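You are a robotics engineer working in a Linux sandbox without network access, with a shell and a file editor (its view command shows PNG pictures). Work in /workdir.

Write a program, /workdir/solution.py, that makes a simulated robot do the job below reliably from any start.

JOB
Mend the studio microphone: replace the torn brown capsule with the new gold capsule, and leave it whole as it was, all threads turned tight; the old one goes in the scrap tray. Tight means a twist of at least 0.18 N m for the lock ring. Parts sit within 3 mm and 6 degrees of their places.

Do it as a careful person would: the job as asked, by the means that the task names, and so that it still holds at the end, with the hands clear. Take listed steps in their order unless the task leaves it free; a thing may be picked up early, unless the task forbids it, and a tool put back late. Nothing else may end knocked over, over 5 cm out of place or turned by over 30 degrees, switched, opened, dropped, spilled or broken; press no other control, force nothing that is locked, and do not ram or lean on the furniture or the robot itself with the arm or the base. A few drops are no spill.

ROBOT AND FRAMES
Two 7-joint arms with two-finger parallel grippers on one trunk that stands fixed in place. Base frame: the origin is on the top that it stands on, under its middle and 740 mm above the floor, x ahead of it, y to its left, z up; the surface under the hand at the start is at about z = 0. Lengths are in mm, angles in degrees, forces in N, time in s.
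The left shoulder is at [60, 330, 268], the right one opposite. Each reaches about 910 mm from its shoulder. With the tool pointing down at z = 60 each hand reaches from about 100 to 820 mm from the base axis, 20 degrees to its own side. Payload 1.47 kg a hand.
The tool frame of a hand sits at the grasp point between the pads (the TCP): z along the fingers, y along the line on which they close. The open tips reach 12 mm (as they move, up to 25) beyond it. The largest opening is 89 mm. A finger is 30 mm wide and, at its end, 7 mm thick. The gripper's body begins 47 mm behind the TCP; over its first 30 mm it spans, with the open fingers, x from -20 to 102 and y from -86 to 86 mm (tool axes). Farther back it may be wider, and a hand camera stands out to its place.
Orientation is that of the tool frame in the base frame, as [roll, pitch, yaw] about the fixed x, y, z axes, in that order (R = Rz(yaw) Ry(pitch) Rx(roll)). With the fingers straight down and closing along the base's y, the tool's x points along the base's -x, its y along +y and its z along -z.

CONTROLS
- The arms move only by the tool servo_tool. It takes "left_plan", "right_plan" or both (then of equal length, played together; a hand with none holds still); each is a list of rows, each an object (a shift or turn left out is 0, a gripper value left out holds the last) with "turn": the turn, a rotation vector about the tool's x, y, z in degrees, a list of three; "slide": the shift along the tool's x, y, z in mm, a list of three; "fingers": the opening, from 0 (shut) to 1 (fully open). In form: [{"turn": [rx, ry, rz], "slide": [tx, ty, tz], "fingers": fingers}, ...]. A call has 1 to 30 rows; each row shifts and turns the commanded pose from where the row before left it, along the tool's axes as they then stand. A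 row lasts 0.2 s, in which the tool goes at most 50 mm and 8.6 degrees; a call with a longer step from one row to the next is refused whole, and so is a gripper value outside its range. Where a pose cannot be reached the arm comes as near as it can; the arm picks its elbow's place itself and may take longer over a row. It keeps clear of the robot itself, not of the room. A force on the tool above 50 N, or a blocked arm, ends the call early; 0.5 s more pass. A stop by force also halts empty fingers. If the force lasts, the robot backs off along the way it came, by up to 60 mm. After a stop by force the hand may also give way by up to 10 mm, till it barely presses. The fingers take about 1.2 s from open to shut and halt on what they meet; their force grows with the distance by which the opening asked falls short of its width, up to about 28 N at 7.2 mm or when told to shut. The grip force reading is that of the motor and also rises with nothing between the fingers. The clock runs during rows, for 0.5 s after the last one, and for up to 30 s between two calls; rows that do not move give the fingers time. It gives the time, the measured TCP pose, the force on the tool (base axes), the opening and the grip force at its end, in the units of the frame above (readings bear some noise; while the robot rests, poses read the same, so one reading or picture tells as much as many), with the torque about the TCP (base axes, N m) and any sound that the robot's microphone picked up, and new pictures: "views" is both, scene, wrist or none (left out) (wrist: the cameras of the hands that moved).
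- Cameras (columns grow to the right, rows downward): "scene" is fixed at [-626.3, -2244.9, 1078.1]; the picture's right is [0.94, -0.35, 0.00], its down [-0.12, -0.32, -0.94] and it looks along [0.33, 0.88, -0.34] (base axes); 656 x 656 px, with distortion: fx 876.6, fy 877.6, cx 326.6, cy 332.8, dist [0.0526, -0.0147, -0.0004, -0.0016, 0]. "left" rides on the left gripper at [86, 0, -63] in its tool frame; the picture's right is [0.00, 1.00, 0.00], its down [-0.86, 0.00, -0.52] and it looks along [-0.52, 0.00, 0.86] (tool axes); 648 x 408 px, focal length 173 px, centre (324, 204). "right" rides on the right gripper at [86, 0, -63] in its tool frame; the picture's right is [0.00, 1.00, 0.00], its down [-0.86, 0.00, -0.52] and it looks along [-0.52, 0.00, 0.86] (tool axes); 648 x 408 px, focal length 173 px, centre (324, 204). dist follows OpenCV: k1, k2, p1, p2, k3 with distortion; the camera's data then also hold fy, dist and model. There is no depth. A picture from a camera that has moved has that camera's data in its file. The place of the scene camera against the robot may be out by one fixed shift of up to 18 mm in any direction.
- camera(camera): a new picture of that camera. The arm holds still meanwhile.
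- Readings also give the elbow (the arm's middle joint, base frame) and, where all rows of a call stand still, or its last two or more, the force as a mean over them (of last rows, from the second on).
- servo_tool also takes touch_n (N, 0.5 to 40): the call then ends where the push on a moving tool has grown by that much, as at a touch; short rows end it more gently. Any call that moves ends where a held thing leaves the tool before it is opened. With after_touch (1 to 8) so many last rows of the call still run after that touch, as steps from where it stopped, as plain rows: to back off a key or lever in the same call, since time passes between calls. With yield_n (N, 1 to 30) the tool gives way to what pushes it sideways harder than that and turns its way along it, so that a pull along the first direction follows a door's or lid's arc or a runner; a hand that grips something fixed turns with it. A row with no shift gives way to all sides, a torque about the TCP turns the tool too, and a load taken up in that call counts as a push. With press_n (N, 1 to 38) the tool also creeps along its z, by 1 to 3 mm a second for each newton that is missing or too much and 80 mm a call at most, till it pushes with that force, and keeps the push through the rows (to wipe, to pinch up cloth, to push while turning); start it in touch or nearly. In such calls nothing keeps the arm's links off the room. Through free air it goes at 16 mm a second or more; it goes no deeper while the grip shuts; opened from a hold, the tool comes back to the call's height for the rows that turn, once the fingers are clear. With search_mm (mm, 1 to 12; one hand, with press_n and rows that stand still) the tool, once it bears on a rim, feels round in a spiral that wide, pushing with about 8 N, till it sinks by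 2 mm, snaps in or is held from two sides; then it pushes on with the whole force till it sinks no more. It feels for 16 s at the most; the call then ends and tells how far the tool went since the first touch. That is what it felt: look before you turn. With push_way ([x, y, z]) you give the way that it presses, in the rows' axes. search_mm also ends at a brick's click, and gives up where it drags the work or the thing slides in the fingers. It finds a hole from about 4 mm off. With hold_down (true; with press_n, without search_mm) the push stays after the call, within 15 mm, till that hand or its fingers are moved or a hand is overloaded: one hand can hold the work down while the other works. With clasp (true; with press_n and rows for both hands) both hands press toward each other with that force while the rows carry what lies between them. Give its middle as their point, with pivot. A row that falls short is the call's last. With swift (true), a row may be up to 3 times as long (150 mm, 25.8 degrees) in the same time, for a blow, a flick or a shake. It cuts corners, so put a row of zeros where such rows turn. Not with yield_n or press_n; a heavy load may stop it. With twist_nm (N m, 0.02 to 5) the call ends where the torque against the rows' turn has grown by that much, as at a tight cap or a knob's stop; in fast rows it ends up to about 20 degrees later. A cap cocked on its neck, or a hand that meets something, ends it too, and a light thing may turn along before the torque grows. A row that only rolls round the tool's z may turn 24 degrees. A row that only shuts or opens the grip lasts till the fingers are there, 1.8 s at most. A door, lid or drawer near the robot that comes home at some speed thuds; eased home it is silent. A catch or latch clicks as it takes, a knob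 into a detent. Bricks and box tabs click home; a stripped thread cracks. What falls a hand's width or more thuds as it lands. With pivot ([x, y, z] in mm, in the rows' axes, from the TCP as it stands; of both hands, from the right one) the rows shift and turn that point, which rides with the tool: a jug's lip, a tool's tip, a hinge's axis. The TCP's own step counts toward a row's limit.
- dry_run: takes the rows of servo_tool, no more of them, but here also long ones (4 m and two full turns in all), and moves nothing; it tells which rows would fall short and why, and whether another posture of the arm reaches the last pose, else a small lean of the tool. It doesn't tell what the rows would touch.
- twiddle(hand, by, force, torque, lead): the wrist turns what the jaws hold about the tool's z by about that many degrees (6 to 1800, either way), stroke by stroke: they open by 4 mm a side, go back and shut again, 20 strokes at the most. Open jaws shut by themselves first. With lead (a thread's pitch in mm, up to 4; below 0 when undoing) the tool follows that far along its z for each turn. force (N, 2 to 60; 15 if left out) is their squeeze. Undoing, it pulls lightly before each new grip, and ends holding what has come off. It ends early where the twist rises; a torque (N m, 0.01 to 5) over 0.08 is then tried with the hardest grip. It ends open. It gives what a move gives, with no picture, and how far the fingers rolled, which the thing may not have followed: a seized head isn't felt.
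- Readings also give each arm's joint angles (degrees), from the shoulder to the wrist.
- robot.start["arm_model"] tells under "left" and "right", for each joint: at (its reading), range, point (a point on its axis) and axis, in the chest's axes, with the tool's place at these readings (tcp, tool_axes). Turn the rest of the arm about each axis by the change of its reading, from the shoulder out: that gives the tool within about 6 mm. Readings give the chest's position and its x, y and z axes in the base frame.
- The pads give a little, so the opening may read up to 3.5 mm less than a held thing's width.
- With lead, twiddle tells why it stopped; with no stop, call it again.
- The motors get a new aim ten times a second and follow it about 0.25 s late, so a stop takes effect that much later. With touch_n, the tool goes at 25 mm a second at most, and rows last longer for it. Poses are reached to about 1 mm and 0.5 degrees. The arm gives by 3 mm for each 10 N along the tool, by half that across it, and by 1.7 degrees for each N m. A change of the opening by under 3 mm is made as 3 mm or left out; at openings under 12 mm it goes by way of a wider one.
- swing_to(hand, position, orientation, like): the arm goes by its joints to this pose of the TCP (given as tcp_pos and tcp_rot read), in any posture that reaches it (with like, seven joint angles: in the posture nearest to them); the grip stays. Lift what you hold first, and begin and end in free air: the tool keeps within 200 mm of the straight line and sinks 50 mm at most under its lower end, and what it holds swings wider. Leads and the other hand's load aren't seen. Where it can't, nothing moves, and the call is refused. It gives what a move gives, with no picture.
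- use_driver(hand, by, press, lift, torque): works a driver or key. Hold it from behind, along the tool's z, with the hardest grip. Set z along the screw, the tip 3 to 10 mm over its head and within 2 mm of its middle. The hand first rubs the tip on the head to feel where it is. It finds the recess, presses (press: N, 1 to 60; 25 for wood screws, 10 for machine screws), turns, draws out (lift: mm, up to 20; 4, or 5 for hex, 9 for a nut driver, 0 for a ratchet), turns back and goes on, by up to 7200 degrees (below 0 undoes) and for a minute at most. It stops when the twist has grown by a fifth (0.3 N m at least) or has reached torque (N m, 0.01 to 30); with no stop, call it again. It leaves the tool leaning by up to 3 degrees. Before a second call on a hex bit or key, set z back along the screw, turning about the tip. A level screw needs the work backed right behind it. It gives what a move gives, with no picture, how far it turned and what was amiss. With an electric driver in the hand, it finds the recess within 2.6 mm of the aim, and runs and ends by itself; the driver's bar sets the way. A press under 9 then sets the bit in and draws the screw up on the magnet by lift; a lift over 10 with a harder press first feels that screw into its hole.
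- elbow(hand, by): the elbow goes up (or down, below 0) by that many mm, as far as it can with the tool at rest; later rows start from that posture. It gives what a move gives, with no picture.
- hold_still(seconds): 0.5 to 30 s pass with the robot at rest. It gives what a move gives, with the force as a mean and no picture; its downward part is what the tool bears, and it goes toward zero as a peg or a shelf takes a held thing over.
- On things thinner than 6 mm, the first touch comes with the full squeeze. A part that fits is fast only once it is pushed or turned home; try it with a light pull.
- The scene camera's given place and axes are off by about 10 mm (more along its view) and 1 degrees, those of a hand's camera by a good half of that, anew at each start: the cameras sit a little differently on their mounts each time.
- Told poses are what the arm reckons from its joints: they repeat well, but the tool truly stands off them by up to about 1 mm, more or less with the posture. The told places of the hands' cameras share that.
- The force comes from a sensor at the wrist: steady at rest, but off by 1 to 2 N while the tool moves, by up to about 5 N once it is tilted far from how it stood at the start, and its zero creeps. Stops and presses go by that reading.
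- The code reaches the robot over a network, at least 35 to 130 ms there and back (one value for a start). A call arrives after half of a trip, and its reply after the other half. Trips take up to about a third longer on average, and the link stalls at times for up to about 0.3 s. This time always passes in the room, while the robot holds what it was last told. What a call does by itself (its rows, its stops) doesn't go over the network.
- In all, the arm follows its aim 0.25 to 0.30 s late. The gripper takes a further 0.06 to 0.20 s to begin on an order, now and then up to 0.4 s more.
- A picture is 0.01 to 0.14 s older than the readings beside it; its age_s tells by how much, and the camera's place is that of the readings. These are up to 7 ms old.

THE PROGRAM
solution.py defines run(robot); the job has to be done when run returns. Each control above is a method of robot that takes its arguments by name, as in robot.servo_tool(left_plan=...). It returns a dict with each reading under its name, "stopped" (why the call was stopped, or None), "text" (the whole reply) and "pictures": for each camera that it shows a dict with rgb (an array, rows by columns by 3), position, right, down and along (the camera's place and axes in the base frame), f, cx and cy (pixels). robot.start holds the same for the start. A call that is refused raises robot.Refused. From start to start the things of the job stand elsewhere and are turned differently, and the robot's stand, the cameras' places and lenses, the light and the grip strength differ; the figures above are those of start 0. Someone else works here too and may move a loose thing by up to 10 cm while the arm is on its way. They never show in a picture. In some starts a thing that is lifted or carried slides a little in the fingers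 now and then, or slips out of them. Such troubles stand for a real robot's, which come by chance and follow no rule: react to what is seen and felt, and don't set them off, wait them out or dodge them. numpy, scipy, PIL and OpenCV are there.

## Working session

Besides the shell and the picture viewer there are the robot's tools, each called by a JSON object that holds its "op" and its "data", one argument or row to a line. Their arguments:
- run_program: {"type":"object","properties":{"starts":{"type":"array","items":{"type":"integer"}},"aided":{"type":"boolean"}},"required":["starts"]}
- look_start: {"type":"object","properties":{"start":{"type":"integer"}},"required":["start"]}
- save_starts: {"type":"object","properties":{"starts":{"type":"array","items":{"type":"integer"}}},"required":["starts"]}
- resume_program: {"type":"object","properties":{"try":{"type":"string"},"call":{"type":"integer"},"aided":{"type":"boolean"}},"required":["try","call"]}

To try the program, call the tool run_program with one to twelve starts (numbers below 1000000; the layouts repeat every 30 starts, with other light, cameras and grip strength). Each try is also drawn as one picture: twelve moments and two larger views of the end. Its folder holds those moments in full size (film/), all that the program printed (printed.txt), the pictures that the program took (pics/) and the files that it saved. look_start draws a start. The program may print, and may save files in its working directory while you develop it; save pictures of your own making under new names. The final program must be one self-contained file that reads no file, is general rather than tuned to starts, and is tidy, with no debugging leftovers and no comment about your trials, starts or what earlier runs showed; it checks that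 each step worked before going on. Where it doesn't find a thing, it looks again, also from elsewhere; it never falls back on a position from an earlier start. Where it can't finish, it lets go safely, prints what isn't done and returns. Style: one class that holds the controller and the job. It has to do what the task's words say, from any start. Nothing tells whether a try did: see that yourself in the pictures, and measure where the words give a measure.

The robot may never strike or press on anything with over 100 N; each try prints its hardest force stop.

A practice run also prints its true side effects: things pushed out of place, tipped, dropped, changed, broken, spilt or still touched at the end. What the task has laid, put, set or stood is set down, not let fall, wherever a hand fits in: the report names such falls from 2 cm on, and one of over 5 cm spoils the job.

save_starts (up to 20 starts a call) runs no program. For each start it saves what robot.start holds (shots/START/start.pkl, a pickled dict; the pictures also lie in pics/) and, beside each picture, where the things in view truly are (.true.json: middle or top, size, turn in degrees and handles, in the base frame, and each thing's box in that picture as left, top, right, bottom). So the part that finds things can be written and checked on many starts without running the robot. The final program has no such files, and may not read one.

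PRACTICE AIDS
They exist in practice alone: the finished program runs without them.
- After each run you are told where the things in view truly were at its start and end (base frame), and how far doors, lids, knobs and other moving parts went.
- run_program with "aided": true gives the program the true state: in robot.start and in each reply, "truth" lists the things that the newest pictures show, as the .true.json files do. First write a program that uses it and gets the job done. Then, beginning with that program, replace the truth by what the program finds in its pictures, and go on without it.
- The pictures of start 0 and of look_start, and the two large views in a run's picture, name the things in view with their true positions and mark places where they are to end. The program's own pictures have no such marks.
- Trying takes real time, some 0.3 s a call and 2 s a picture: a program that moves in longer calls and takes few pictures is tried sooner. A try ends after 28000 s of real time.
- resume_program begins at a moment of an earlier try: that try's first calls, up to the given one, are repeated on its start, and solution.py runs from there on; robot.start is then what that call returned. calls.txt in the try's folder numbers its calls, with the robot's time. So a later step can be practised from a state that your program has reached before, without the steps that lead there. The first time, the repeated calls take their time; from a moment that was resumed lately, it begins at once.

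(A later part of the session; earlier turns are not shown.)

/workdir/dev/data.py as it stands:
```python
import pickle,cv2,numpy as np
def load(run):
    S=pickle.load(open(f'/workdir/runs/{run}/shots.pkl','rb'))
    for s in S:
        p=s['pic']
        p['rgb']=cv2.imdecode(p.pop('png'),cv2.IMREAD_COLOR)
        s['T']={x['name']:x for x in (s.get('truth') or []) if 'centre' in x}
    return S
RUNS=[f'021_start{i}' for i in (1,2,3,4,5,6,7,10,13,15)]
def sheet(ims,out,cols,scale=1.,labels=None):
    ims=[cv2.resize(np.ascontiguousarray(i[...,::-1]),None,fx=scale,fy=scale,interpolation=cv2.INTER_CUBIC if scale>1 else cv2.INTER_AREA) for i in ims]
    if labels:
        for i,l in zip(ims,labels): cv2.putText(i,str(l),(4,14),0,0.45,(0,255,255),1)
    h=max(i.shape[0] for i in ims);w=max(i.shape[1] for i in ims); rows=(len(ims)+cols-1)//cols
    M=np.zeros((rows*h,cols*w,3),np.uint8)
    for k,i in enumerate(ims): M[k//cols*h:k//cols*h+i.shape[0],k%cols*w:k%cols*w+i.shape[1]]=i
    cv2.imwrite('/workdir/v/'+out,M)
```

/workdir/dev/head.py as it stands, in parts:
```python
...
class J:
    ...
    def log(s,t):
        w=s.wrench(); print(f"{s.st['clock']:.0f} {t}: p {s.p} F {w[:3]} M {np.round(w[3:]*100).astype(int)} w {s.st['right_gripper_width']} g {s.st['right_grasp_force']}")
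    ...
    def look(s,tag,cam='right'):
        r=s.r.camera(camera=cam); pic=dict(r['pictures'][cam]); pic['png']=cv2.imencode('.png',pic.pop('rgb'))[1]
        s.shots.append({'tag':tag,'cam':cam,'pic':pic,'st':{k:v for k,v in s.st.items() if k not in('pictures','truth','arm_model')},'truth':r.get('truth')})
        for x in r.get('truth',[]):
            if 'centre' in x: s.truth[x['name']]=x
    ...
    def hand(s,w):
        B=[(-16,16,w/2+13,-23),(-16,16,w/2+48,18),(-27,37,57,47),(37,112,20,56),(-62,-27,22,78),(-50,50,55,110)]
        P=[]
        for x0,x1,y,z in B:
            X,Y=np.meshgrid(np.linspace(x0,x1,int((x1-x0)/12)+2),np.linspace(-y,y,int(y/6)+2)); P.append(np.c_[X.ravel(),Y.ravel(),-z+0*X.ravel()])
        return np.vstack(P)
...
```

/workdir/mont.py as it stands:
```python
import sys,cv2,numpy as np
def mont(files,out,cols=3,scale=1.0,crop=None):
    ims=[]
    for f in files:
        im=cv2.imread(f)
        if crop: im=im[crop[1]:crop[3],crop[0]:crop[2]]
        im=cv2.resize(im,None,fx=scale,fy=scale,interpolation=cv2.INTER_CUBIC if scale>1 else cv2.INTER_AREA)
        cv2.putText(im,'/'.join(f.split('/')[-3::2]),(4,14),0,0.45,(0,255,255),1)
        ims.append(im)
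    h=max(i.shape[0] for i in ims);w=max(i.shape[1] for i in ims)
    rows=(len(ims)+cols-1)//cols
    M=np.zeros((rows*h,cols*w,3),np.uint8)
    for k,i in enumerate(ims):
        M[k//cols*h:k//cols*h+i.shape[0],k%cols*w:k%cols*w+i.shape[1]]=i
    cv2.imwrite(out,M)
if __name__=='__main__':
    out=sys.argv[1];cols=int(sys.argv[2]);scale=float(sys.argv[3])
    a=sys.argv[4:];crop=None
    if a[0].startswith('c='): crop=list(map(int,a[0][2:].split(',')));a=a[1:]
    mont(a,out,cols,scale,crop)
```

View /workdir/v/s1.png

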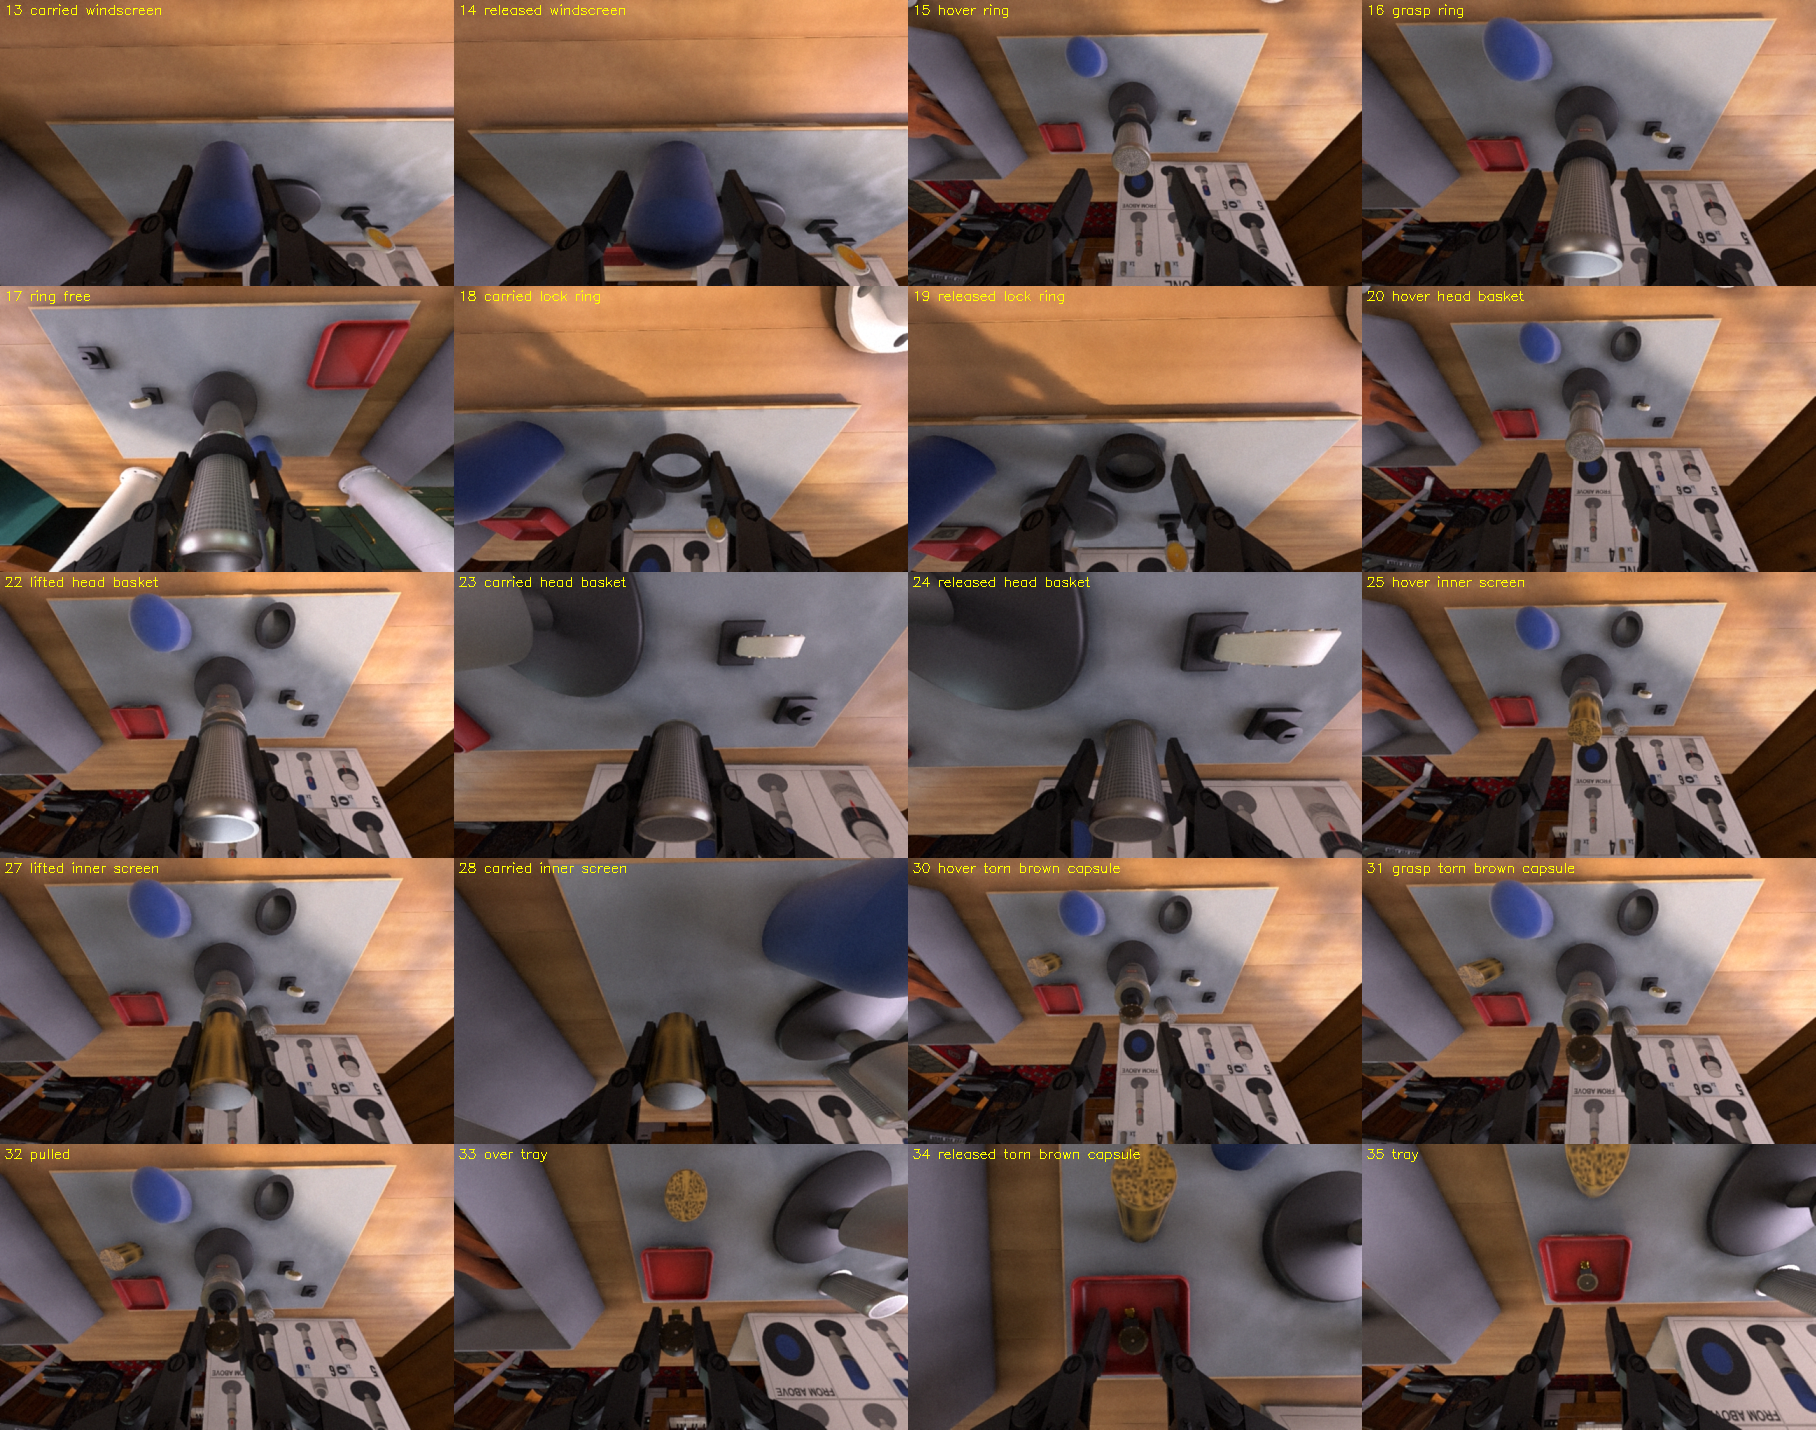

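View /workdir/v/s.png

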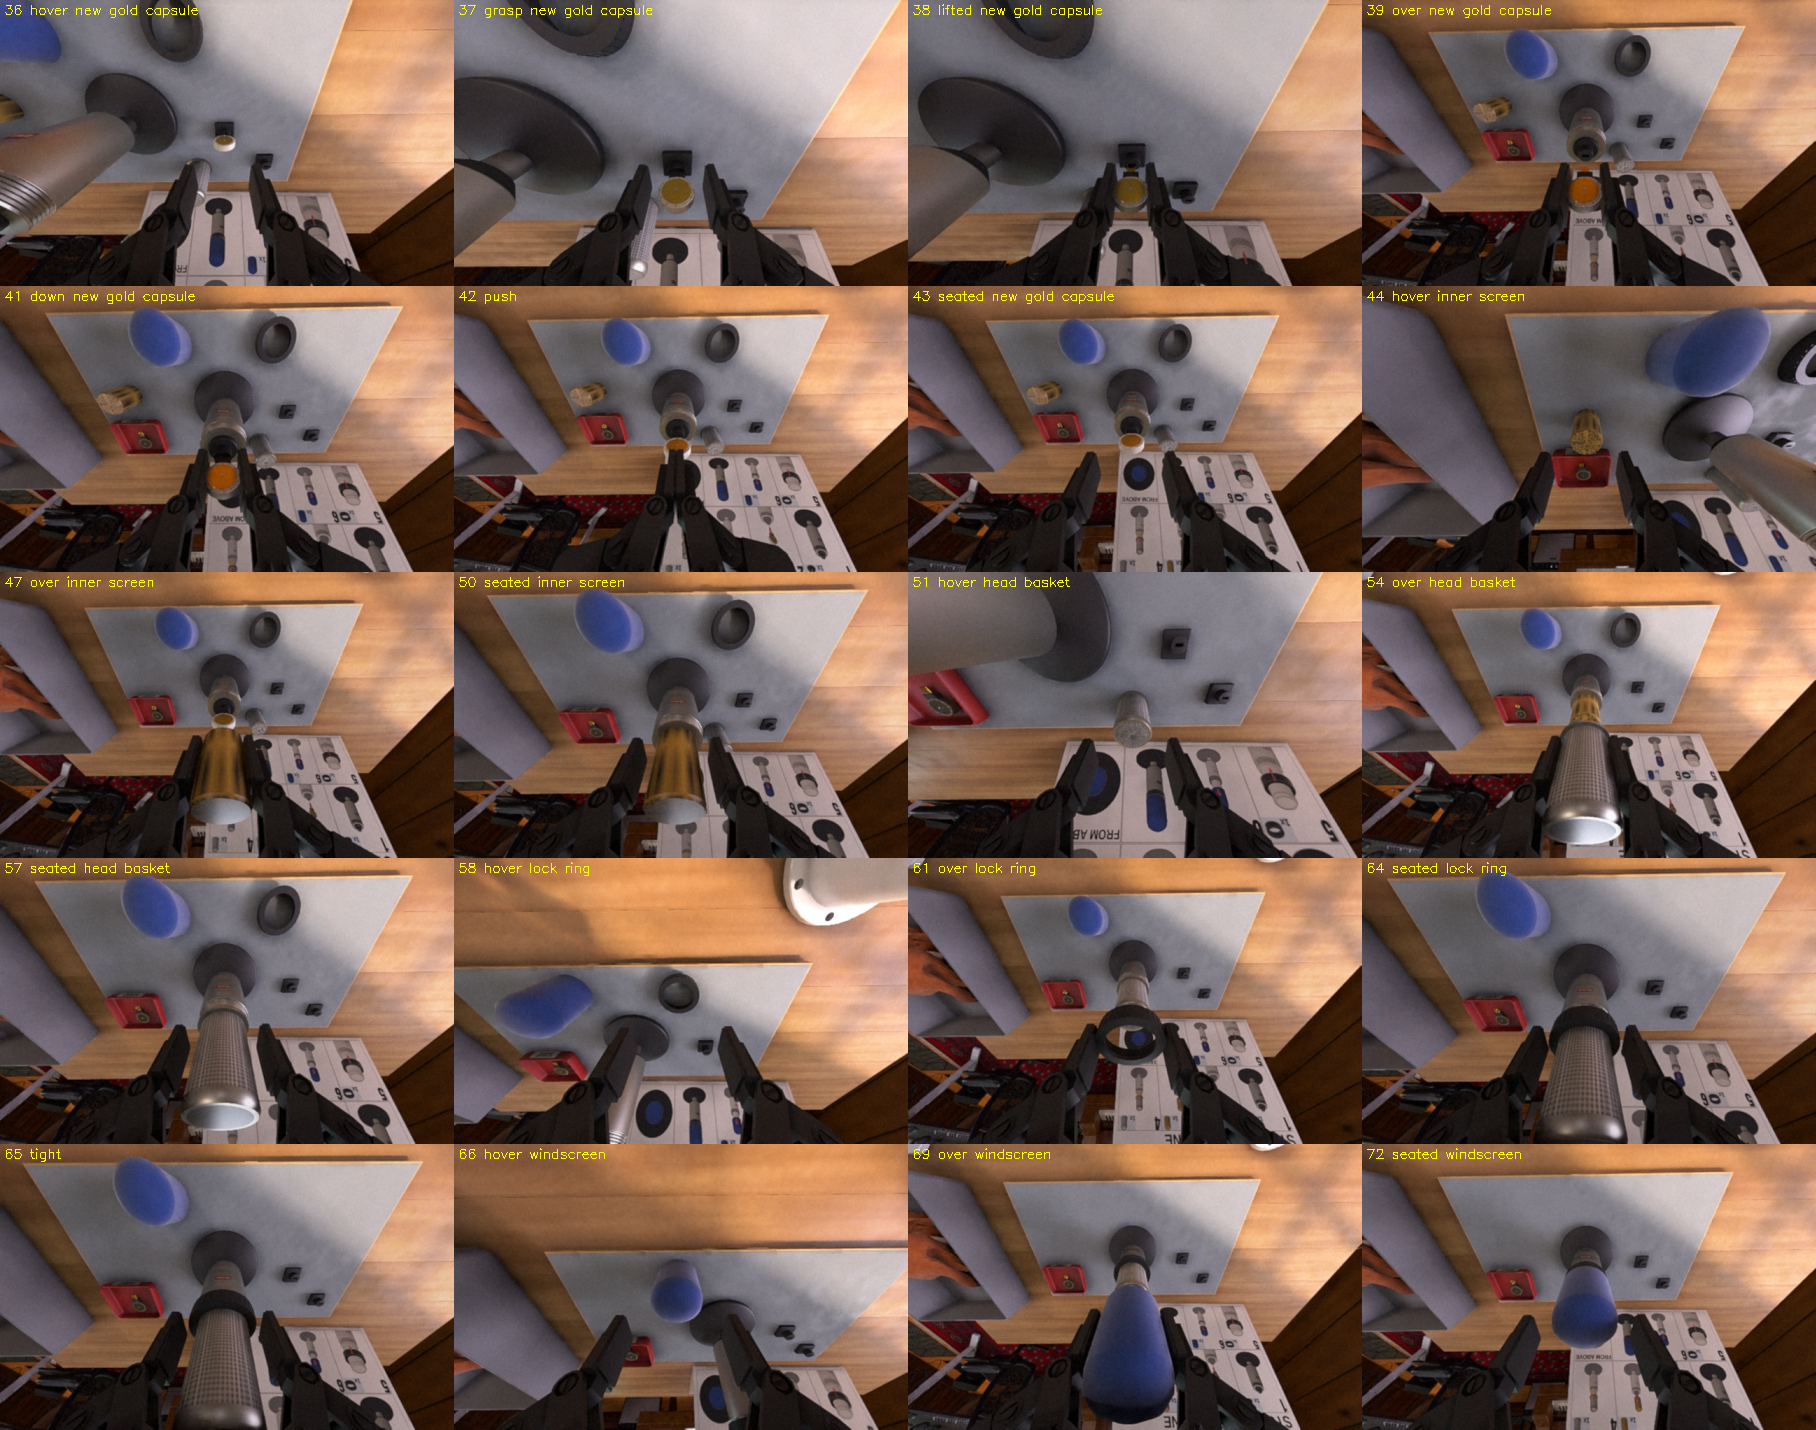

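```bash
cd /workdir && for r in runs/021_*; do echo $r $(grep -E "pull:|PULL" $r/log.txt | sed -E 's/.*p \[[^ ]* +[^ ]* +([0-9.]+) *\] F \[ *[^ ]+ +[^ ]+ +([-0-9.]+) *\].*/\1:\2/' | tr '\n' ' ') $(grep PUSH $r/log.txt); done; python3 -c "
import pickle,numpy as np
s=pickle.load(open('shots/0/start.pkl','rb')); m=s['arm_model']['right']; print(m.keys() if isinstance(m,dict) else type(m)); 
print([j['range'] for j in m['joints']])
for i in range(30):
    s=pickle.load(open(f'shots/{i}/start.pkl','rb')); print(i,np.round(s['right_tcp_pos']),np.round(s['left_tcp_pos']),end='; ')
"; cat dev/dims.py | head -40
```

```text
runs/021_start1 193.8:-10.7 193.8:-14.6 193.8:-15. PULL 15.0 heard: pop PUSH 33.6 heard: snap
runs/021_start10 194.8:-11.2 194.8:-13.8 194.7:-16.4 195.:-19.2 PULL 19.2 heard: pop PUSH 26.599999999999998 heard: snap
runs/021_start13 193.9:-9.9 194.1:-13.5 194.1:-14.6 194.1:-16. 194.2:-17.8 194.2:-19.5 PULL 19.5 heard: pop PUSH 15.6 heard: snap
runs/021_start15 193.8:-9.4 193.8:-13.3 193.8:-16.4 193.9:-19. 194.:-19.2 PULL 19.2 heard: pop PUSH 19.3 heard: snap
runs/021_start2 193.8:-10. 193.9:-12.3 193.9:-15.1 193.9:-17.5 PULL 17.5 heard: pop PUSH 25.6 heard: snap
runs/021_start24
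runs/021_start3 193.9:-12.9 194.:-15.9 PULL 15.899999999999999 heard: pop PUSH 24.7 heard: snap
runs/021_start4 193.7:-13.2 193.7:-15.9 PULL 15.9 heard: pop PUSH 15.6 heard: snap
runs/021_start5 194.2:-11.8 194.2:-14.2 194.2:-16.1 194.2:-17.7 194.3:-18.9 PULL 18.9 heard: pop PUSH 22.599999999999998 heard: snap
runs/021_start6 194.5:-14.5 194.6:-16.3 194.6:-18. 194.6:-19. PULL 19.0 heard: pop PUSH 32.400000000000006 heard: snap
runs/021_start7 194.3:-11. 194.3:-13.4 194.4:-18.1 194.4:-19.8 PULL 19.8 heard: pop PUSH 25.1 heard: snap
runs/021_start9
dict_keys(['at', 'range', 'point', 'axis', 'slides', 'tcp', 'tool_axes'])
from vis import *; from data import *
import pickle,sys
C=pickle.load(open('cams.pkl','rb'))
D={r:load(r) for r in RUNS[:6]}
def dims(name,prof,p0,cases,colour,hidden=lambda v,c:[],show='a.png',reaches=(4,2,2)):
    """cases: (view,cam,centre,group)"""
    p=np.array(p0,float); G=sorted({c[3] for c in cases}); d=np.zeros((len(G),2)); nP=len(p)
    for reach in reaches:
        obs=[]
        for v,cam,c,g in cases:
            B=prof(p); gi=G.index(g); c2=c+np.r_[d[gi],0]; hull=project(v,B+c2,cam)
            Wt,n=outline(hull,np.eye(len(B),dtype=np.float32)); px=project(v,Wt@B+c2,cam)
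            ok=free(mask(v,[project(v,H,cam) for H in fingers(v)+hidden(v,c)],2),px)
            if ok.sum()<3: continue
            off,gr=seek(v.img,px[ok],n[ok],reach,colour); good=gr>3
            import scipy.sparse as sp
            obs.append((v,cam,c,gi,sp.csr_matrix(Wt[ok][good]),(px[ok]+n[ok]*off[:,None])[good],n[ok][good]))
        def res(y):
            B=prof(y[:nP]); d=y[nP:].reshape(-1,2)
            return np.concatenate([((project(v,W@B+c+np.r_[d[gi],0],cam)-q)*n).sum(1) for v,cam,c,gi,W,q,n in obs]+[(y[:nP]-p0)*.05,y[nP:]*.3])
        r=least_squares(res,np.r_[p,d.ravel()],loss='cauchy',f_scale=.4,max_nfev=10); p=r.x[:nP]; d=r.x[nP:].reshape(-1,2)
    print(name,p,'mad %.2f'%np.median(abs(r.fun)),'d mean',d.mean(0),'sd',d.std(0))
    ims=[]
    for v,cam,c,gi,W,q,n in obs[:: max(1,len(obs)//12)][:12]:
        px=project(v,W@prof(p)+c+np.r_[d[gi],0],cam); m=np.clip(px.mean(0),[100,100],[548,308]).astype(int)-100
        im=cv2.resize(v.img[m[1]:m[1]+200,m[0]:m[0]+200].astype(np.uint8),None,fx=2.4,fy=2.4,interpolation=cv2.INTER_CUBIC)
        for a,b in zip(px-m,q-m):
            good=np.linalg.norm(a-b)<.7
            cv2.circle(im,tuple(np.round((b+.5)*2.4-.5).astype(int)),1,(0,255,0) if good else (255,0,0),-1)
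            if not good: cv2.circle(im,tuple(np.round((a+.5)*2.4-.5).astype(int)),1,(255,255,0),-1)
        ims.append(im)
    sheet(ims,show,4)
def cases(tags,name,z=None,zmax=999,zmin=-1,byrun=False):
    out=[]
    for r,S in D.items():
        off=C[r][1,:2]-S[2]['T']['studio microphone']['centre'][:2]
        for i,s in enumerate(S):
            if s['tag'] in tags and s['cam']=='right' and name in s['T'] and zmin<=s['T'][name]['foot_top_z'][0]<=zmax:
                t=s['T'][name]; c=np.r_[np.array(t['centre'][:2])+off,t['foot_top_z'][0] if z is None else z]
                out.append((mkview(s),C[r][0],c,r+str(c[2]>100)))Traceback (most recent call last):
  File "<string>", line 4, in <module>
    print([j['range'] for j in m['joints']])
                               ~^^^^^^^^^^
KeyError: 'joints'
```

```bash
cd /workdir && python3 -c "
import pickle,numpy as np
s=pickle.load(open('shots/0/start.pkl','rb')); m=s['arm_model']['right']; print(m['range'])
R=np.array([pickle.load(open(f'shots/{i}/start.pkl','rb'))['right_tcp_pos'] for i in range(30)]); L=np.array([pickle.load(open(f'shots/{i}/start.pkl','rb'))['left_tcp_pos'] for i in range(30)])
print(R.min(0),R.max(0),L.min(0),L.max(0))
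import sys; sys.path.insert(0,'dev')
from data import *
S=load('021_start1')
for n,t in S[2]['T'].items(): print(t)
print(S[16]['st']['text'])
"; python3 mont.py v/s.png 5 0.45 $(for i in 0 2 3 5 6 9 10 13 15 17 20 22 24 25 28; do echo shots/$i/pics/000_right.png; done)
```

```text
[[-175.0, 175.0], [-116.0, 118.0], [-175.0, 175.0], [-3.0, 181.0], [-175.0, 175.0], [-95.0, 178.0], [-175.0, 175.0]]
[ 317.2 -181.9  365.2] [457.1  48.5 469.8] [294.9 100.1 368.1] [417.  446.9 472.3]
{'name': 'windscreen', 'centre': [305.0, 80.0, 199.0], 'size': [58.0, 58.0, 73.0], 'yaw': -90.0, 'tilt': 0, 'foot_top_z': [162.0, 235.0]}
{'name': 'new gold capsule', 'centre': [325.0, 210.0, 44.0], 'size': [28.0, 8.0, 43.0], 'yaw': -90.0, 'tilt': 0, 'foot_top_z': [22.0, 65.0]}
{'name': 'lock ring', 'centre': [305.0, 80.0, 151.0], 'size': [58.0, 58.0, 16.0], 'yaw': -90.0, 'tilt': 0, 'foot_top_z': [143.0, 159.0]}
{'name': 'studio microphone', 'centre': [305.0, 80.0, 90.0], 'size': [120.0, 120.0, 156.0], 'yaw': -90.0, 'tilt': 0, 'foot_top_z': [12.0, 168.0]}
{'name': 'microphone board', 'centre': [305.0, 80.0, 16.0], 'size': [520.0, 280.0, 31.0], 'yaw': -90.0, 'tilt': 0, 'foot_top_z': [0.0, 31.0]}
{'name': 'scrap tray', 'centre': [380.0, -110.0, 23.0], 'size': [100.0, 85.0, 22.0], 'yaw': -90.0, 'tilt': 0, 'foot_top_z': [12.0, 34.0]}
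{'name': 'microphone leaflet', 'centre': [583.0, 242.0, 133.0], 'size': [420.0, 193.0, 265.0], 'yaw': -92.0, 'tilt': 0, 'foot_top_z': [0.0, 265.0]}
clock: 56.0
left_tcp_pos: [175.8, 576.3, 438.7]
left_tcp_rot: [-180.0, 0.1, -94.4]
left_ft_force: [-0.2, 0.1, 0.0]
left_moment: [-0.02, -0.04, 0.0]
left_gripper_width: 88.9
left_grasp_force: 0.0
left_joint angles: [26.9, -61.3, -33.9, 108.3, -35.7, 122.7, -106.6]
left_elbow: [-137.0, 462.9, 447.0]
right_tcp_pos: [304.8, 79.6, 182.3]
right_tcp_rot: [-179.9, -0.1, -179.9]
right_ft_force: [0.2, 0.3, 0.3]
right_moment: [-0.05, 0.01, -0.01]
right_gripper_width: 70.3
right_grasp_force: 0.1
right_joint angles: [42.4, 4.5, 17.1, 119.6, -1.6, 56.2, -119.8]
right_elbow: [104.0, -269.0, 555.9]
right joints allow a turn about the tool's z of: [290.0, -50.0]
chest position: [0.0, 0.2, 268.1]
chest axes: [[1.0, 0.0, 0.0], [0.0, 1.0, 0.0], [0.0, 0.0, 1.0]]
head pan, tilt: [9.0, 57.7]
```

View /workdir/v/s.png

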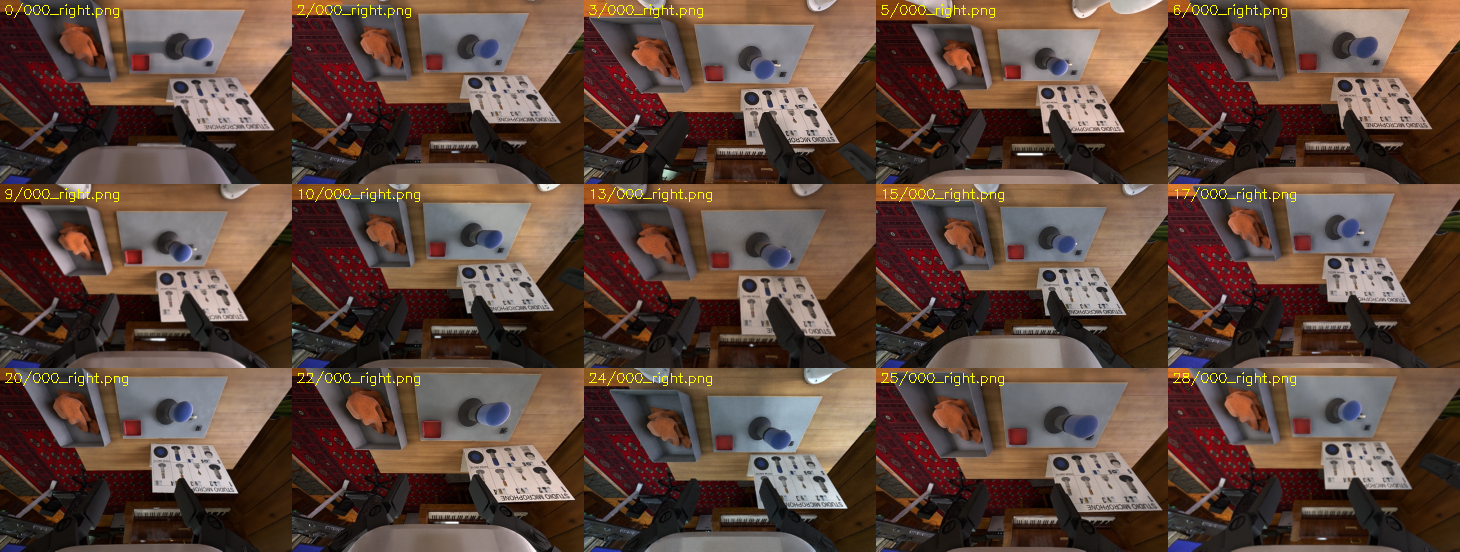

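```bash
cd /workdir && mkdir -p src && cat > src/a_head.py <<'E'
"""Replace the capsule of a studio microphone, using the right hand, its camera and its force sensor.

Lengths are in mm, angles in degrees, forces in N and torques in N m. A pose is
(x, y, z, roll, pitch, yaw) in the base frame. That of a thing belongs to the middle of its
foot, and that of the hand to its TCP, with all angles zero for fingers that point down.
"""
from types import SimpleNamespace

import cv2
import numpy as np
from scipy.spatial.transform import Rotation


class MicrophoneMender:
    """Takes the microphone apart, swaps its capsule and puts it together again.

    A step that goes wrong raises RuntimeError and is tried again after a fresh look.
    """

    DOWN = np.diag([-1.0, 1.0, -1.0])           # tool axes with the fingers down
    SHOULDER = np.array([60.0, -330.0])
    LEFT_SHOULDER = np.array([60.0, 330.0])
    MAT_Z = 12.0                                # thickness of the board that carries the mat
    MAT_HALF = np.array([136.4, 256.2])

    # How the colour changes across an outline, from the thing to what lies around it.
    ANY = np.zeros(3)
    DARKER = np.array([0.58, 0.58, 0.58])
    BLUER = np.array([0.75, 0.0, -0.75])
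    REDDER = np.array([-0.7, 0.7, 0.0])

    # Bounds of lightness, warmth and redness, as log ratios to the grey of the mat.
    BLUE = ((-9, -9, -9), (9, -0.25, 9))
    GOLD = ((-9, 0.3, -9), (9, 9, 0.6))
    RED = ((-9, -9, 0.6), (9, 9, 9))
    BLACK = ((-9, -0.4, -0.4), (-0.35, 0.5, 0.4))
    GREY = ((-0.9, -0.15, -0.2), (9, 0.35, 0.25))

    SEEN = 0.4                                  # least match for a thing to count as seen
    TIGHT = 0.27                                # twist for the lock ring, with a margin
    MAX_CALLS = 1500

    def __init__(self, robot):
        self.robot = robot
        self.state = robot.start
        self.calls = 0
        self.aim = self.measured()
        self.zero = np.zeros(6)
        self.held = None                        # the part in the jaws
        self.hold = None                        # its pose relative to the hand
        self.undone = 0.0                       # how far the lock ring has been unscrewed

        picture = robot.start['pictures']['right']
        tool = self.rotation(self.aim) @ self.DOWN
        self.mount = (picture['position'] - self.aim[:3]) @ tool
        self.lens = tool.T @ np.column_stack([picture[axis] for axis in ('right', 'down', 'along')])
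        self.camera = np.zeros(6)               # calibrated error of that mount
        self.describe_things()

    # ---------------------------------------------------------------- what the things look like

    def describe_things(self):
        """Give each thing its convex solids, of which later ones hide earlier ones.

        A part also has the height of its foot on the microphone (seat), the height of the TCP
        over that foot (grip), and the opening to approach it, to hold it and to expect then.
        """
        lathe, box = self.lathe, self.box

        def thing(name, tint, *solids, **more):
            points = np.vstack([points for points, _ in solids])
            return SimpleNamespace(
                name=name, tint=tint, solids=solids, pose=None, mounted=False,
                radius=np.hypot(*points[:, :2].T).max(), height=points[:, 2].max(), **more)

        def disc(radius, front, back):
            return lathe((radius, front), (radius, back))[:, [2, 0, 1]] + [0, 0, 29.4]

        def capsule(name, tint, face):
            return thing(name, tint, (box(1.5, 3.7, 0.8, 9), self.ANY),
                         (box(2.9, 6.75, 9.2, 17), self.ANY), (disc(13.85, -3.8, 3.8), self.ANY),
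                         (disc(10.9, -4.3, -4.3), face),
                         seat=147, grip=35, open=48, close=0, width=27.6)

        def holder(name):
            return thing(name, self.BLACK, (box(14, 14.5, 0, 7.4), self.DARKER),
                         (lathe((9, 7.4), (9, 19)), None))

        self.mat = thing('mat', None, (box(*self.MAT_HALF, 0, 0), self.BLUER))
        self.mic = thing('microphone', self.BLACK, (lathe((59.3, 0), (59.3, 11.1)), self.DARKER),
                         (lathe((12, 11), (26, 45), (26, 140), (10, 156)), None))
        self.tray = thing('scrap tray', self.RED, (np.vstack([
            box(36.5, 46.9, 0, 0), box(42.4, 43.9, 22, 22), box(36.4, 49.9, 22, 22)]), self.REDDER))
        self.holders = [holder('capsule holder'), holder('spare holder')]
        self.foam = thing(
            'windscreen', self.BLUE,
            (lathe((28.9, 0), (28.9, 52), (27.6, 62), (25.7, 66), (17, 70), (5, 73)), self.ANY),
            seat=150, grip=33, open=78, close=56.3, width=57)
        self.ring = thing(
            'lock ring', self.BLACK, (lathe((28.85, 0), (28.85, 15.8)), self.DARKER),
            seat=131, grip=27, open=72, close=0, width=57.7)
        self.basket = thing(
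            'head basket', self.GREY, (lathe((24.3, 0), (24.3, 3.3)), self.ANY),
            (lathe((20.8, 4), (20.8, 63.8), (19.9, 66)), self.ANY),
            seat=140, grip=33, open=62, close=0, width=41.6)
        self.screen = thing(
            'inner screen', self.GOLD, (lathe((18.2, 0), (18.2, 55)), self.ANY),
            seat=140, grip=31, open=57, close=0, width=36.8)
        self.old = capsule('torn capsule', None, None)
        self.new = capsule('gold capsule', None, -self.BLUER)
        self.parts = [self.foam, self.ring, self.basket, self.screen, self.old, self.new]
        self.things = [self.mic, self.tray, *self.holders, *self.parts]

    # ---------------------------------------------------------------- geometry

    @staticmethod
    def lathe(*profile):
        """Points of a round solid, from its (radius, height) pairs."""
        angle = np.linspace(0, 2 * np.pi, 64, endpoint=False)
        return np.vstack([np.c_[r * np.cos(angle), r * np.sin(angle), np.full(64, z)]
                          for r, z in profile])

    @staticmethod
    def box(half_x, half_y, bottom, top):
        return np.array([[x, y, z] for x in (-half_x, half_x) for y in (-half_y, half_y)
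                         for z in (bottom, top)], float)

    @staticmethod
    def grid(half_x, half_y, step):
        """Level offsets that cover a rectangle."""
        x, y = np.mgrid[-half_x:half_x + 0.01:step, -half_y:half_y + 0.01:step]
        return np.c_[x.ravel(), y.ravel(), np.zeros(x.size)]

    @staticmethod
    def at(xy, z, yaw=0.0, pitch=0.0):
        return np.array([xy[0], xy[1], z, 0.0, pitch, yaw])

    @staticmethod
    def rotation(pose):
        return Rotation.from_euler('xyz', pose[3:], degrees=True).as_matrix()

    @staticmethod
    def pose_of(position, rotation):
        return np.r_[position, Rotation.from_matrix(rotation).as_euler('xyz', degrees=True)]

    def placed(self, points, pose):
        return points @ self.rotation(pose).T + pose[:3]

    def middle(self, thing, pose):
        return self.placed(np.array([0, 0, thing.height / 2]), pose)

E
cat > src/b_vision.py <<'E'
    # ---------------------------------------------------------------- vision

    def look(self):
        """Take a picture with the right hand's camera."""
        picture = self.robot.camera(camera='right')['pictures']['right']
        rgb = picture['rgb'].astype(np.float32)
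        view = SimpleNamespace(
            rgb=rgb, log=np.log(cv2.GaussianBlur(rgb, (0, 0), 0.8) + 12), hand=self.measured(),
            opening=self.state['right_gripper_width'], f=picture['f'],
            centre=np.array([picture['cx'], picture['cy']]), tint=None)
        if self.mat.pose is not None:
            spots = self.project(view, self.placed(self.grid(*self.MAT_HALF - 8, 6), self.mat.pose))
            spots = spots[self.uncovered(self.cover(view, self.mat, self.mat.pose), spots)]
            if len(spots):
                mix = np.array([[1 / 3, 1, 1], [1 / 3, 0, -1], [1 / 3, -1, 0]], np.float32)
                view.tint = (view.log - np.median(self.sample(view.log, spots), axis=0)) @ mix
        return view

    def camera_pose(self, view, error):
        tool = self.rotation(view.hand) @ self.DOWN
        return view.hand[:3] + tool @ (self.mount + error[:3]), tool @ self.lens @ self.rotation(error)

    def project(self, view, points, error=None):
        position, axes = self.camera_pose(view, self.camera if error is None else error)
        local = (points - position) @ axes
        return view.centre + view.f * local[..., :2] / np.maximum(local[..., 2:], 10)

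    @staticmethod
    def sample(image, pixels):
        flat = pixels.reshape(-1, pixels.shape[-2], 2).astype(np.float32)
        values = cv2.remap(image, flat, None, cv2.INTER_LINEAR, borderMode=cv2.BORDER_REPLICATE)
        return values.reshape(*pixels.shape[:-1], 3)

    @staticmethod
    def paint(mask, pixels):
        """Mark the convex hull of these pixels, a little grown."""
        hull = cv2.convexHull(np.clip(pixels, -4000, 4000).round().astype(np.int32))
        cv2.fillConvexPoly(mask, hull, 1)
        cv2.polylines(mask, [hull], True, 1, 4)

    @staticmethod
    def uncovered(mask, pixels):
        column, row = np.moveaxis(pixels.round().astype(int), -1, 0)
        return mask[row.clip(0, mask.shape[0] - 1), column.clip(0, mask.shape[1] - 1)] == 0

    def cover(self, view, thing, pose):
        """Mask of the picture's border, the hand and whatever stands in front of this thing."""
        mask = np.ones(view.rgb.shape[:2], np.uint8)
        mask[5:int(0.8 * len(mask)), 5:-5] = 0
        if thing is self.held:
            return mask
        for side in (-1, 1):
            tip = self.box(16, 6.5, -25, 20) + [0, side * (view.opening / 2 + 6.5), 0]
            link = self.box(18, 24, 12, 50) + [-2, side * (view.opening / 2 + 26), 0]
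            for solid in (tip, link):
                self.paint(mask, self.project(view, self.placed(solid, view.hand)))
        eye = self.camera_pose(view, self.camera)[0]
        depth = np.inf if thing is self.mat else np.linalg.norm(self.middle(thing, pose) - eye)
        for other in self.things:
            if other is self.held:
                solids = [self.placed(self.placed(points, self.hold), view.hand)
                          for points, _ in other.solids]
            elif other is thing or other.pose is None:
                continue
            elif np.linalg.norm(self.middle(other, other.pose) - eye) < depth:
                solids = [self.placed(points, other.pose) for points, _ in other.solids]
            else:
                continue
            for solid in solids:
                self.paint(mask, self.project(view, solid))
        return mask

    def outline(self, view, thing, pose, gap):
        """Points on a thing's outline, gap pixels apart, with outward normals and contrasts."""
        own = np.zeros(view.rgb.shape[:2], np.uint8)
        pieces = []
        for points, contrast in reversed(thing.solids):
            pixels = self.project(view, self.placed(points, pose))
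            if contrast is not None:
                start = cv2.convexHull(pixels.astype(np.float32), returnPoints=False).ravel()
                end = np.roll(start, -1)
                side = pixels[end] - pixels[start]
                length = np.linalg.norm(side, axis=1) + 1e-9
                run = np.r_[0, np.cumsum(length)]
                along = np.linspace(0, run[-1], int(np.clip(run[-1] / gap, 24, 1200 / gap)), False)
                k = np.searchsorted(run, along, 'right') - 1
                share = ((along - run[k]) / length[k])[:, None]
                edge = points[start[k]] * (1 - share) + points[end[k]] * share
                normal = side[k, ::-1] * [1, -1] / length[k, None]
                clear = self.uncovered(own, self.project(view, self.placed(edge, pose)))
                pieces.append(np.c_[edge, normal, np.tile(contrast, (len(k), 1))][clear])
            self.paint(own, pixels)
        return np.split(np.vstack(pieces), [3, 5], axis=1)

    @staticmethod
    def strength(change, contrast):
        """How strong a change of colour is, counting only the way that the contrast allows."""
        return np.where(contrast.any(-1), (change * contrast).sum(-1).clip(0),
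                        np.linalg.norm(change, axis=-1))

    def match(self, view, thing, pose, offsets=np.zeros((1, 3)), slack=2.0):
        """How well the picture shows the thing at each offset from this pose, from 0 to 1."""
        points, normal, contrast = self.outline(view, thing, pose, 3 * slack)
        pixels = self.project(view, self.placed(points, pose) + offsets[:, None])
        visible = self.uncovered(self.cover(view, thing, pose), pixels)
        across, along = slack * normal, slack * normal[:, ::-1] * [1, -1]
        outside, inside, ahead, behind = (self.sample(view.log, pixels + step)
                                          for step in (across, -across, along, -along))
        edge = self.strength(outside - inside, contrast) - np.linalg.norm(ahead - behind, axis=-1)
        score = (edge / 0.15).clip(0, 1)
        if thing.tint and view.tint is not None:
            tint = self.sample(view.tint, pixels - 1.5 * across)
            score *= 0.2 + 0.8 * ((tint > thing.tint[0]) & (tint < thing.tint[1])).all(-1)
        return (score * visible).sum(1) / np.maximum(visible.sum(1), 0.5 * len(points))

    def search(self, view, thing, poses, offsets, slack=2.0):
        """The best match among these poses, each shifted by all offsets."""
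        best = (0.0, poses[0])
        for pose in poses:
            scores = self.match(view, thing, pose, offsets, slack)
            if scores.max() > best[0]:
                best = (scores.max(), pose + np.r_[offsets[scores.argmax()], 0, 0, 0])
        return best[1]

    def edges(self, view, thing, pose, reach):
        """Pair outline points with the picture's edges that lie within reach pixels of them."""
        points, normal, contrast = self.outline(view, thing, pose, 2)
        pixels = self.project(view, self.placed(points, pose))
        steps = np.arange(-reach - 1, reach + 1.01, 0.5)
        line = pixels + steps[:, None, None] * normal
        profile = np.mean([self.sample(view.rgb, line + k * normal[:, ::-1] * [1, -1])
                           for k in (-1, 0, 1)], axis=0)
        slope, steps = self.strength(profile[2:] - profile[:-2], contrast), steps[1:-1]
        peak = 1 + (slope * np.exp(-0.5 * (steps[:, None] / reach) ** 2))[1:-1].argmax(0)
        before, top, after = (slope[peak + k, np.arange(len(peak))] for k in (-1, 0, 1))
        shift = (before - after) / np.minimum(before - 2 * top + after, -1e-6)
        found = pixels + normal * (steps[peak] + 0.25 * shift.clip(-1, 1))[:, None]
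        good = top >= np.maximum(np.maximum(before, after), 3)
        good &= self.uncovered(self.cover(view, thing, pose), pixels)
        return points[good], found[good], normal[good]

    def fit(self, views, thing, pose, spread, reaches=(4, 2, 2)):
        """Fit a thing's pose to edges; spread says how uncertain each of its figures is.

        With six more entries in spread, the camera's mount is calibrated along with it.
        """
        prior = np.r_[pose, self.camera]
        free = np.flatnonzero(spread)
        stiffness = np.asarray(spread, float)[free] ** -2
        guess = prior.copy()

        def misses(pairs, values):
            return np.concatenate([
                ((self.project(view, self.placed(points, values[:6]), values[6:]) - found)
                 * normal).sum(1) for view, (points, found, normal) in zip(views, pairs)])

        for reach in reaches:
            pairs = [self.edges(view, thing, guess[:6], reach) for view in views]
            noise = max(0.3, reach / 6)
            for width in (2, 1, 1, 1):
                miss = misses(pairs, guess)
                slopes = np.array([(misses(pairs, guess + 0.05 * unit) - miss) / 0.05
                                   for unit in np.eye(12)[free]])
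                weighted = slopes / (1 + (miss / (noise * width)) ** 2) / (2 * noise) ** 2
                guess[free] -= np.linalg.solve(weighted @ slopes.T + np.diag(stiffness),
                                               weighted @ miss + stiffness * (guess - prior)[free])
            self.camera = guess[6:].copy()
        return guess[:6]

    def spot(self, view, thing, near, span):
        """The pose of an upright thing up to span away from near, or None if it isn't seen."""
        cells = [near + np.r_[cell, 0, 0, 0] for cell in self.grid(span, span, 30)]
        pose = self.search(view, thing, cells, self.grid(13.5, 13.5, 3))
        pose = self.fit([view], thing, pose, [4, 4, 0, 0, 0, 0])
        return pose if self.match(view, thing, pose)[0] > self.SEEN else None

E
cat > dev/off.py <<'E'
import sys,pickle,time,numpy as np; sys.path.insert(0,'/workdir/dev')
from data import *
from scipy.spatial.transform import Rotation
np.set_printoptions(precision=2,suppress=True,linewidth=200)
src=open('/workdir/src/a_head.py').read()+open('/workdir/src/b_vision.py').read()+'''
    def measured(self):
        tool = Rotation.from_euler('xyz', self.state['right_tcp_rot'], degrees=True).as_matrix()
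        return self.pose_of(self.state['right_tcp_pos'], tool @ self.DOWN)
'''
exec(src)
class Fake:
    def __init__(s,S): s.S=S; s.start=dict(S[0]['st'],pictures={'right':S[0]['pic']})
    def camera(s,camera): return {'pictures':{'right':s.cur['pic']}}
NAMES={'foam':'windscreen','ring':'lock ring','basket':'head basket','screen':'inner screen','old':'torn brown capsule','new':'new gold capsule','mic':'studio microphone','tray':'scrap tray'}
def tpose(t): return np.array([t['centre'][0],t['centre'][1],t['foot_top_z'][0],0,0,0.])
def view(m,i):
    s=m.robot.S[i]; m.robot.cur=s; m.state=s['st']; return m.look()
def world(m,i,held=None):
    T={}
    for s in m.robot.S[:i+1]: T.update(s['T'])
    for k,n in NAMES.items():
        getattr(m,k).pose=tpose(T[n])+np.r_[m.off,0,0,0,0] if n in T else None
    m.held=None
    if held:
        m.state=m.robot.S[i]['st']; m.held=getattr(m,held); m.hold=np.array([0,0,-m.held.grip,0,0,0.])
    return T
def setup(run):
    S=load(run); m=MicrophoneMender(Fake(S)); t=time.time()
    v=view(m,0)
    pose=m.search(v,m.mat,[m.at([340,60],12,y) for y in range(-90,90,4)],m.grid(160,300,10),5)
    pose=m.fit([v],m.mat,pose,[20,20,0,0,0,4],(10,5)); q=m.match(v,m.mat,pose,slack=5)[0]; t1=time.time()-t
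    m.mat.pose=pose; v=view(m,0)
    cells=[m.at(c,162) for c in m.placed(m.grid(*m.MAT_HALF,30),pose)]
    f=m.search(v,m.foam,cells,m.grid(13.5,13.5,3)); qf=m.match(v,m.foam,f)[0]
    m.mic.pose=m.at(f,12); m.foam.pose=f
    V=[view(m,i) for i in (0,2,3,4,5,6,7,8)] if S[2]['tag']=='cal' else [v]
    m.mat.pose=m.fit(V,m.mat,pose,[10,10,0,0,0,3,8,8,8,1,1,1],(10,5,3,2))
    M=np.array(S[0]['T']['studio microphone']['centre'][:2]); m.off=m.mat.pose[:2]-M
    m.info=f"{run} first {pose[:2]-M} {pose[5]:.1f} q {q:.2f} {t1:.1f}s foam {f[:2]-M} {qf:.2f} cam {m.camera} mat {m.off} {m.mat.pose[5]:.2f} {time.time()-t:.1f}s"
    m.V=V; m.M=M
    return m
if __name__=='__main__':
    for run in RUNS:
        m=setup(run); print(m.info)
        b=m.fit(m.V,m.mic,m.mic.pose,[10,10,0,0,0,0],(8,4,2,2)); f=m.fit(m.V,m.foam,m.at(b,162),[4,4,3,0,0,0])
        print('   base',b[:2]-m.M-m.off,'foam',f[:2]-m.M-m.off,f[2],[round(m.match(v,m.mic,b)[0],2) for v in m.V])
E
cd dev && python3 off.py
```

```text
021_start1 first [-8.82 -9.25] 0.4 q 0.85 1.0s foam [-5.82 -2.85] 0.67 cam [-5.62  4.27  7.35 -0.12 -0.16  0.59] mat [ 1.   -1.46] -0.05 1.6s
   base [-0.07 -0.01] foam [0.2  0.77] 161.73349910550627 [np.float64(1.0), np.float64(1.0), np.float64(1.0), np.float64(0.95), np.float64(1.0), np.float64(1.0), np.float64(0.96), np.float64(0.98)]
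021_start2 first [ 5.08 -4.96] 0.3 q 0.90 0.9s foam [ 2.11 -1.74] 0.54 cam [ 2.48 -3.33 -3.82  0.34  0.18  0.56] mat [-0.36  0.3 ] 0.01 1.6s
   base [-0.01 -0.09] foam [ 0.47 -0.08] 161.65496947680316 [np.float64(1.0), np.float64(1.0), np.float64(0.96), np.float64(1.0), np.float64(1.0), np.float64(1.0), np.float64(1.0), np.float64(1.0)]
021_start3 first [-9.9   2.04] -0.2 q 0.79 0.8s foam [-3.87 -0.71] 0.70 cam [-6.23  7.63 10.61 -0.34 -0.02 -0.21] mat [ 0.27 -0.08] -0.10 1.4s
   base [-0.03 -0.34] foam [ 0.07 -0.42] 161.50418569164654 [np.float64(1.0), np.float64(1.0), np.float64(0.95), np.float64(0.95), np.float64(0.95), np.float64(1.0), np.float64(1.0), np.float64(1.0)]
021_start4 first [-3.79 -1.54] -0.2 q 0.83 0.8s foam [-0.64 -1.29] 0.59 cam [ 1.51  0.99  3.75 -0.7   0.14 -0.1 ] mat [0.05 0.09] -0.01 1.3s
   base [ 0.05 -0.22] foam [0.01 0.26] 161.9615065046894 [np.float64(0.96), np.float64(1.0), np.float64(1.0), np.float64(1.0), np.float64(1.0), np.float64(0.97), np.float64(1.0), np.float64(1.0)]
021_start5 first [ 1.   -8.77] -0.2 q 0.83 0.7s foam [  1.03 -11.53] 0.57 cam [-1.33  8.53  0.86  0.12  0.06 -0.18] mat [0.64 0.5 ] -0.02 1.2s
   base [ 0.03 -0.13] foam [-0.02  0.34] 162.0688393871824 [np.float64(0.96), np.float64(0.95), np.float64(0.95), np.float64(1.0), np.float64(1.0), np.float64(0.94), np.float64(1.0), np.float64(1.0)]
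021_start6 first [-0.99 -5.8 ] 0.1 q 0.96 0.8s foam [-0.91 -5.48] 0.67 cam [ 1.16  2.29 -1.   -0.24  0.17  0.13] mat [-0.35 -0.11] 0.16 1.4s
   base [-0.01 -0.22] foam [ 0.01 -0.1 ] 162.07810180229194 [np.float64(1.0), np.float64(1.0), np.float64(1.0), np.float64(0.96), np.float64(1.0), np.float64(1.0), np.float64(1.0), np.float64(1.0)]
021_start7 first [3.21 9.03] -0.0 q 0.88 0.8s foam [3.31 6.33] 0.64 cam [-0.48 -1.53 -2.42  0.4  -0.45 -0.63] mat [-0.62  0.2 ] 0.15 1.3s
   base [-0.11  0.04] foam [-0.03  0.41] 161.48677890506457 [np.float64(1.0), np.float64(0.95), np.float64(1.0), np.float64(0.99), np.float64(1.0), np.float64(0.94), np.float64(1.0), np.float64(0.93)]
021_start10 first [4.34 1.04] -0.4 q 0.86 0.7s foam [4.54 4.25] 0.80 cam [-2.29 -1.3   2.9   0.5   0.17 -0.2 ] mat [1.28 0.56] -0.12 1.3s
   base [-0.02 -0.35] foam [0.52 0.16] 161.77851760503862 [np.float64(1.0), np.float64(0.95), np.float64(1.0), np.float64(1.0), np.float64(1.0), np.float64(0.94), np.float64(1.0), np.float64(1.0)]
021_start13 first [-1.63  9.76] 0.2 q 0.87 0.7s foam [1.53 7.12] 0.60 cam [-3.06 -2.46  6.28  0.29 -0.54  0.13] mat [1.   0.14] -0.10 1.3s
   base [-0.1  -0.01] foam [0.15 0.84] 162.18585585386845 [np.float64(0.96), np.float64(1.0), np.float64(1.0), np.float64(1.0), np.float64(1.0), np.float64(0.97), np.float64(1.0), np.float64(1.0)]
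021_start15 first [  4.47 -19.92] -0.2 q 0.95 0.7s foam [  1.63 -16.55] 0.57 cam [ 4.45  4.41 -9.99 -0.16  0.47 -0.07] mat [-0.65 -1.13] 0.14 1.2s
   base [-0.04  0.21] foam [-0.1   0.38] 161.10716602085444 [np.float64(1.0), np.float64(1.0), np.float64(1.0), np.float64(0.96), np.float64(1.0), np.float64(1.0), np.float64(1.0), np.float64(1.0)]
```

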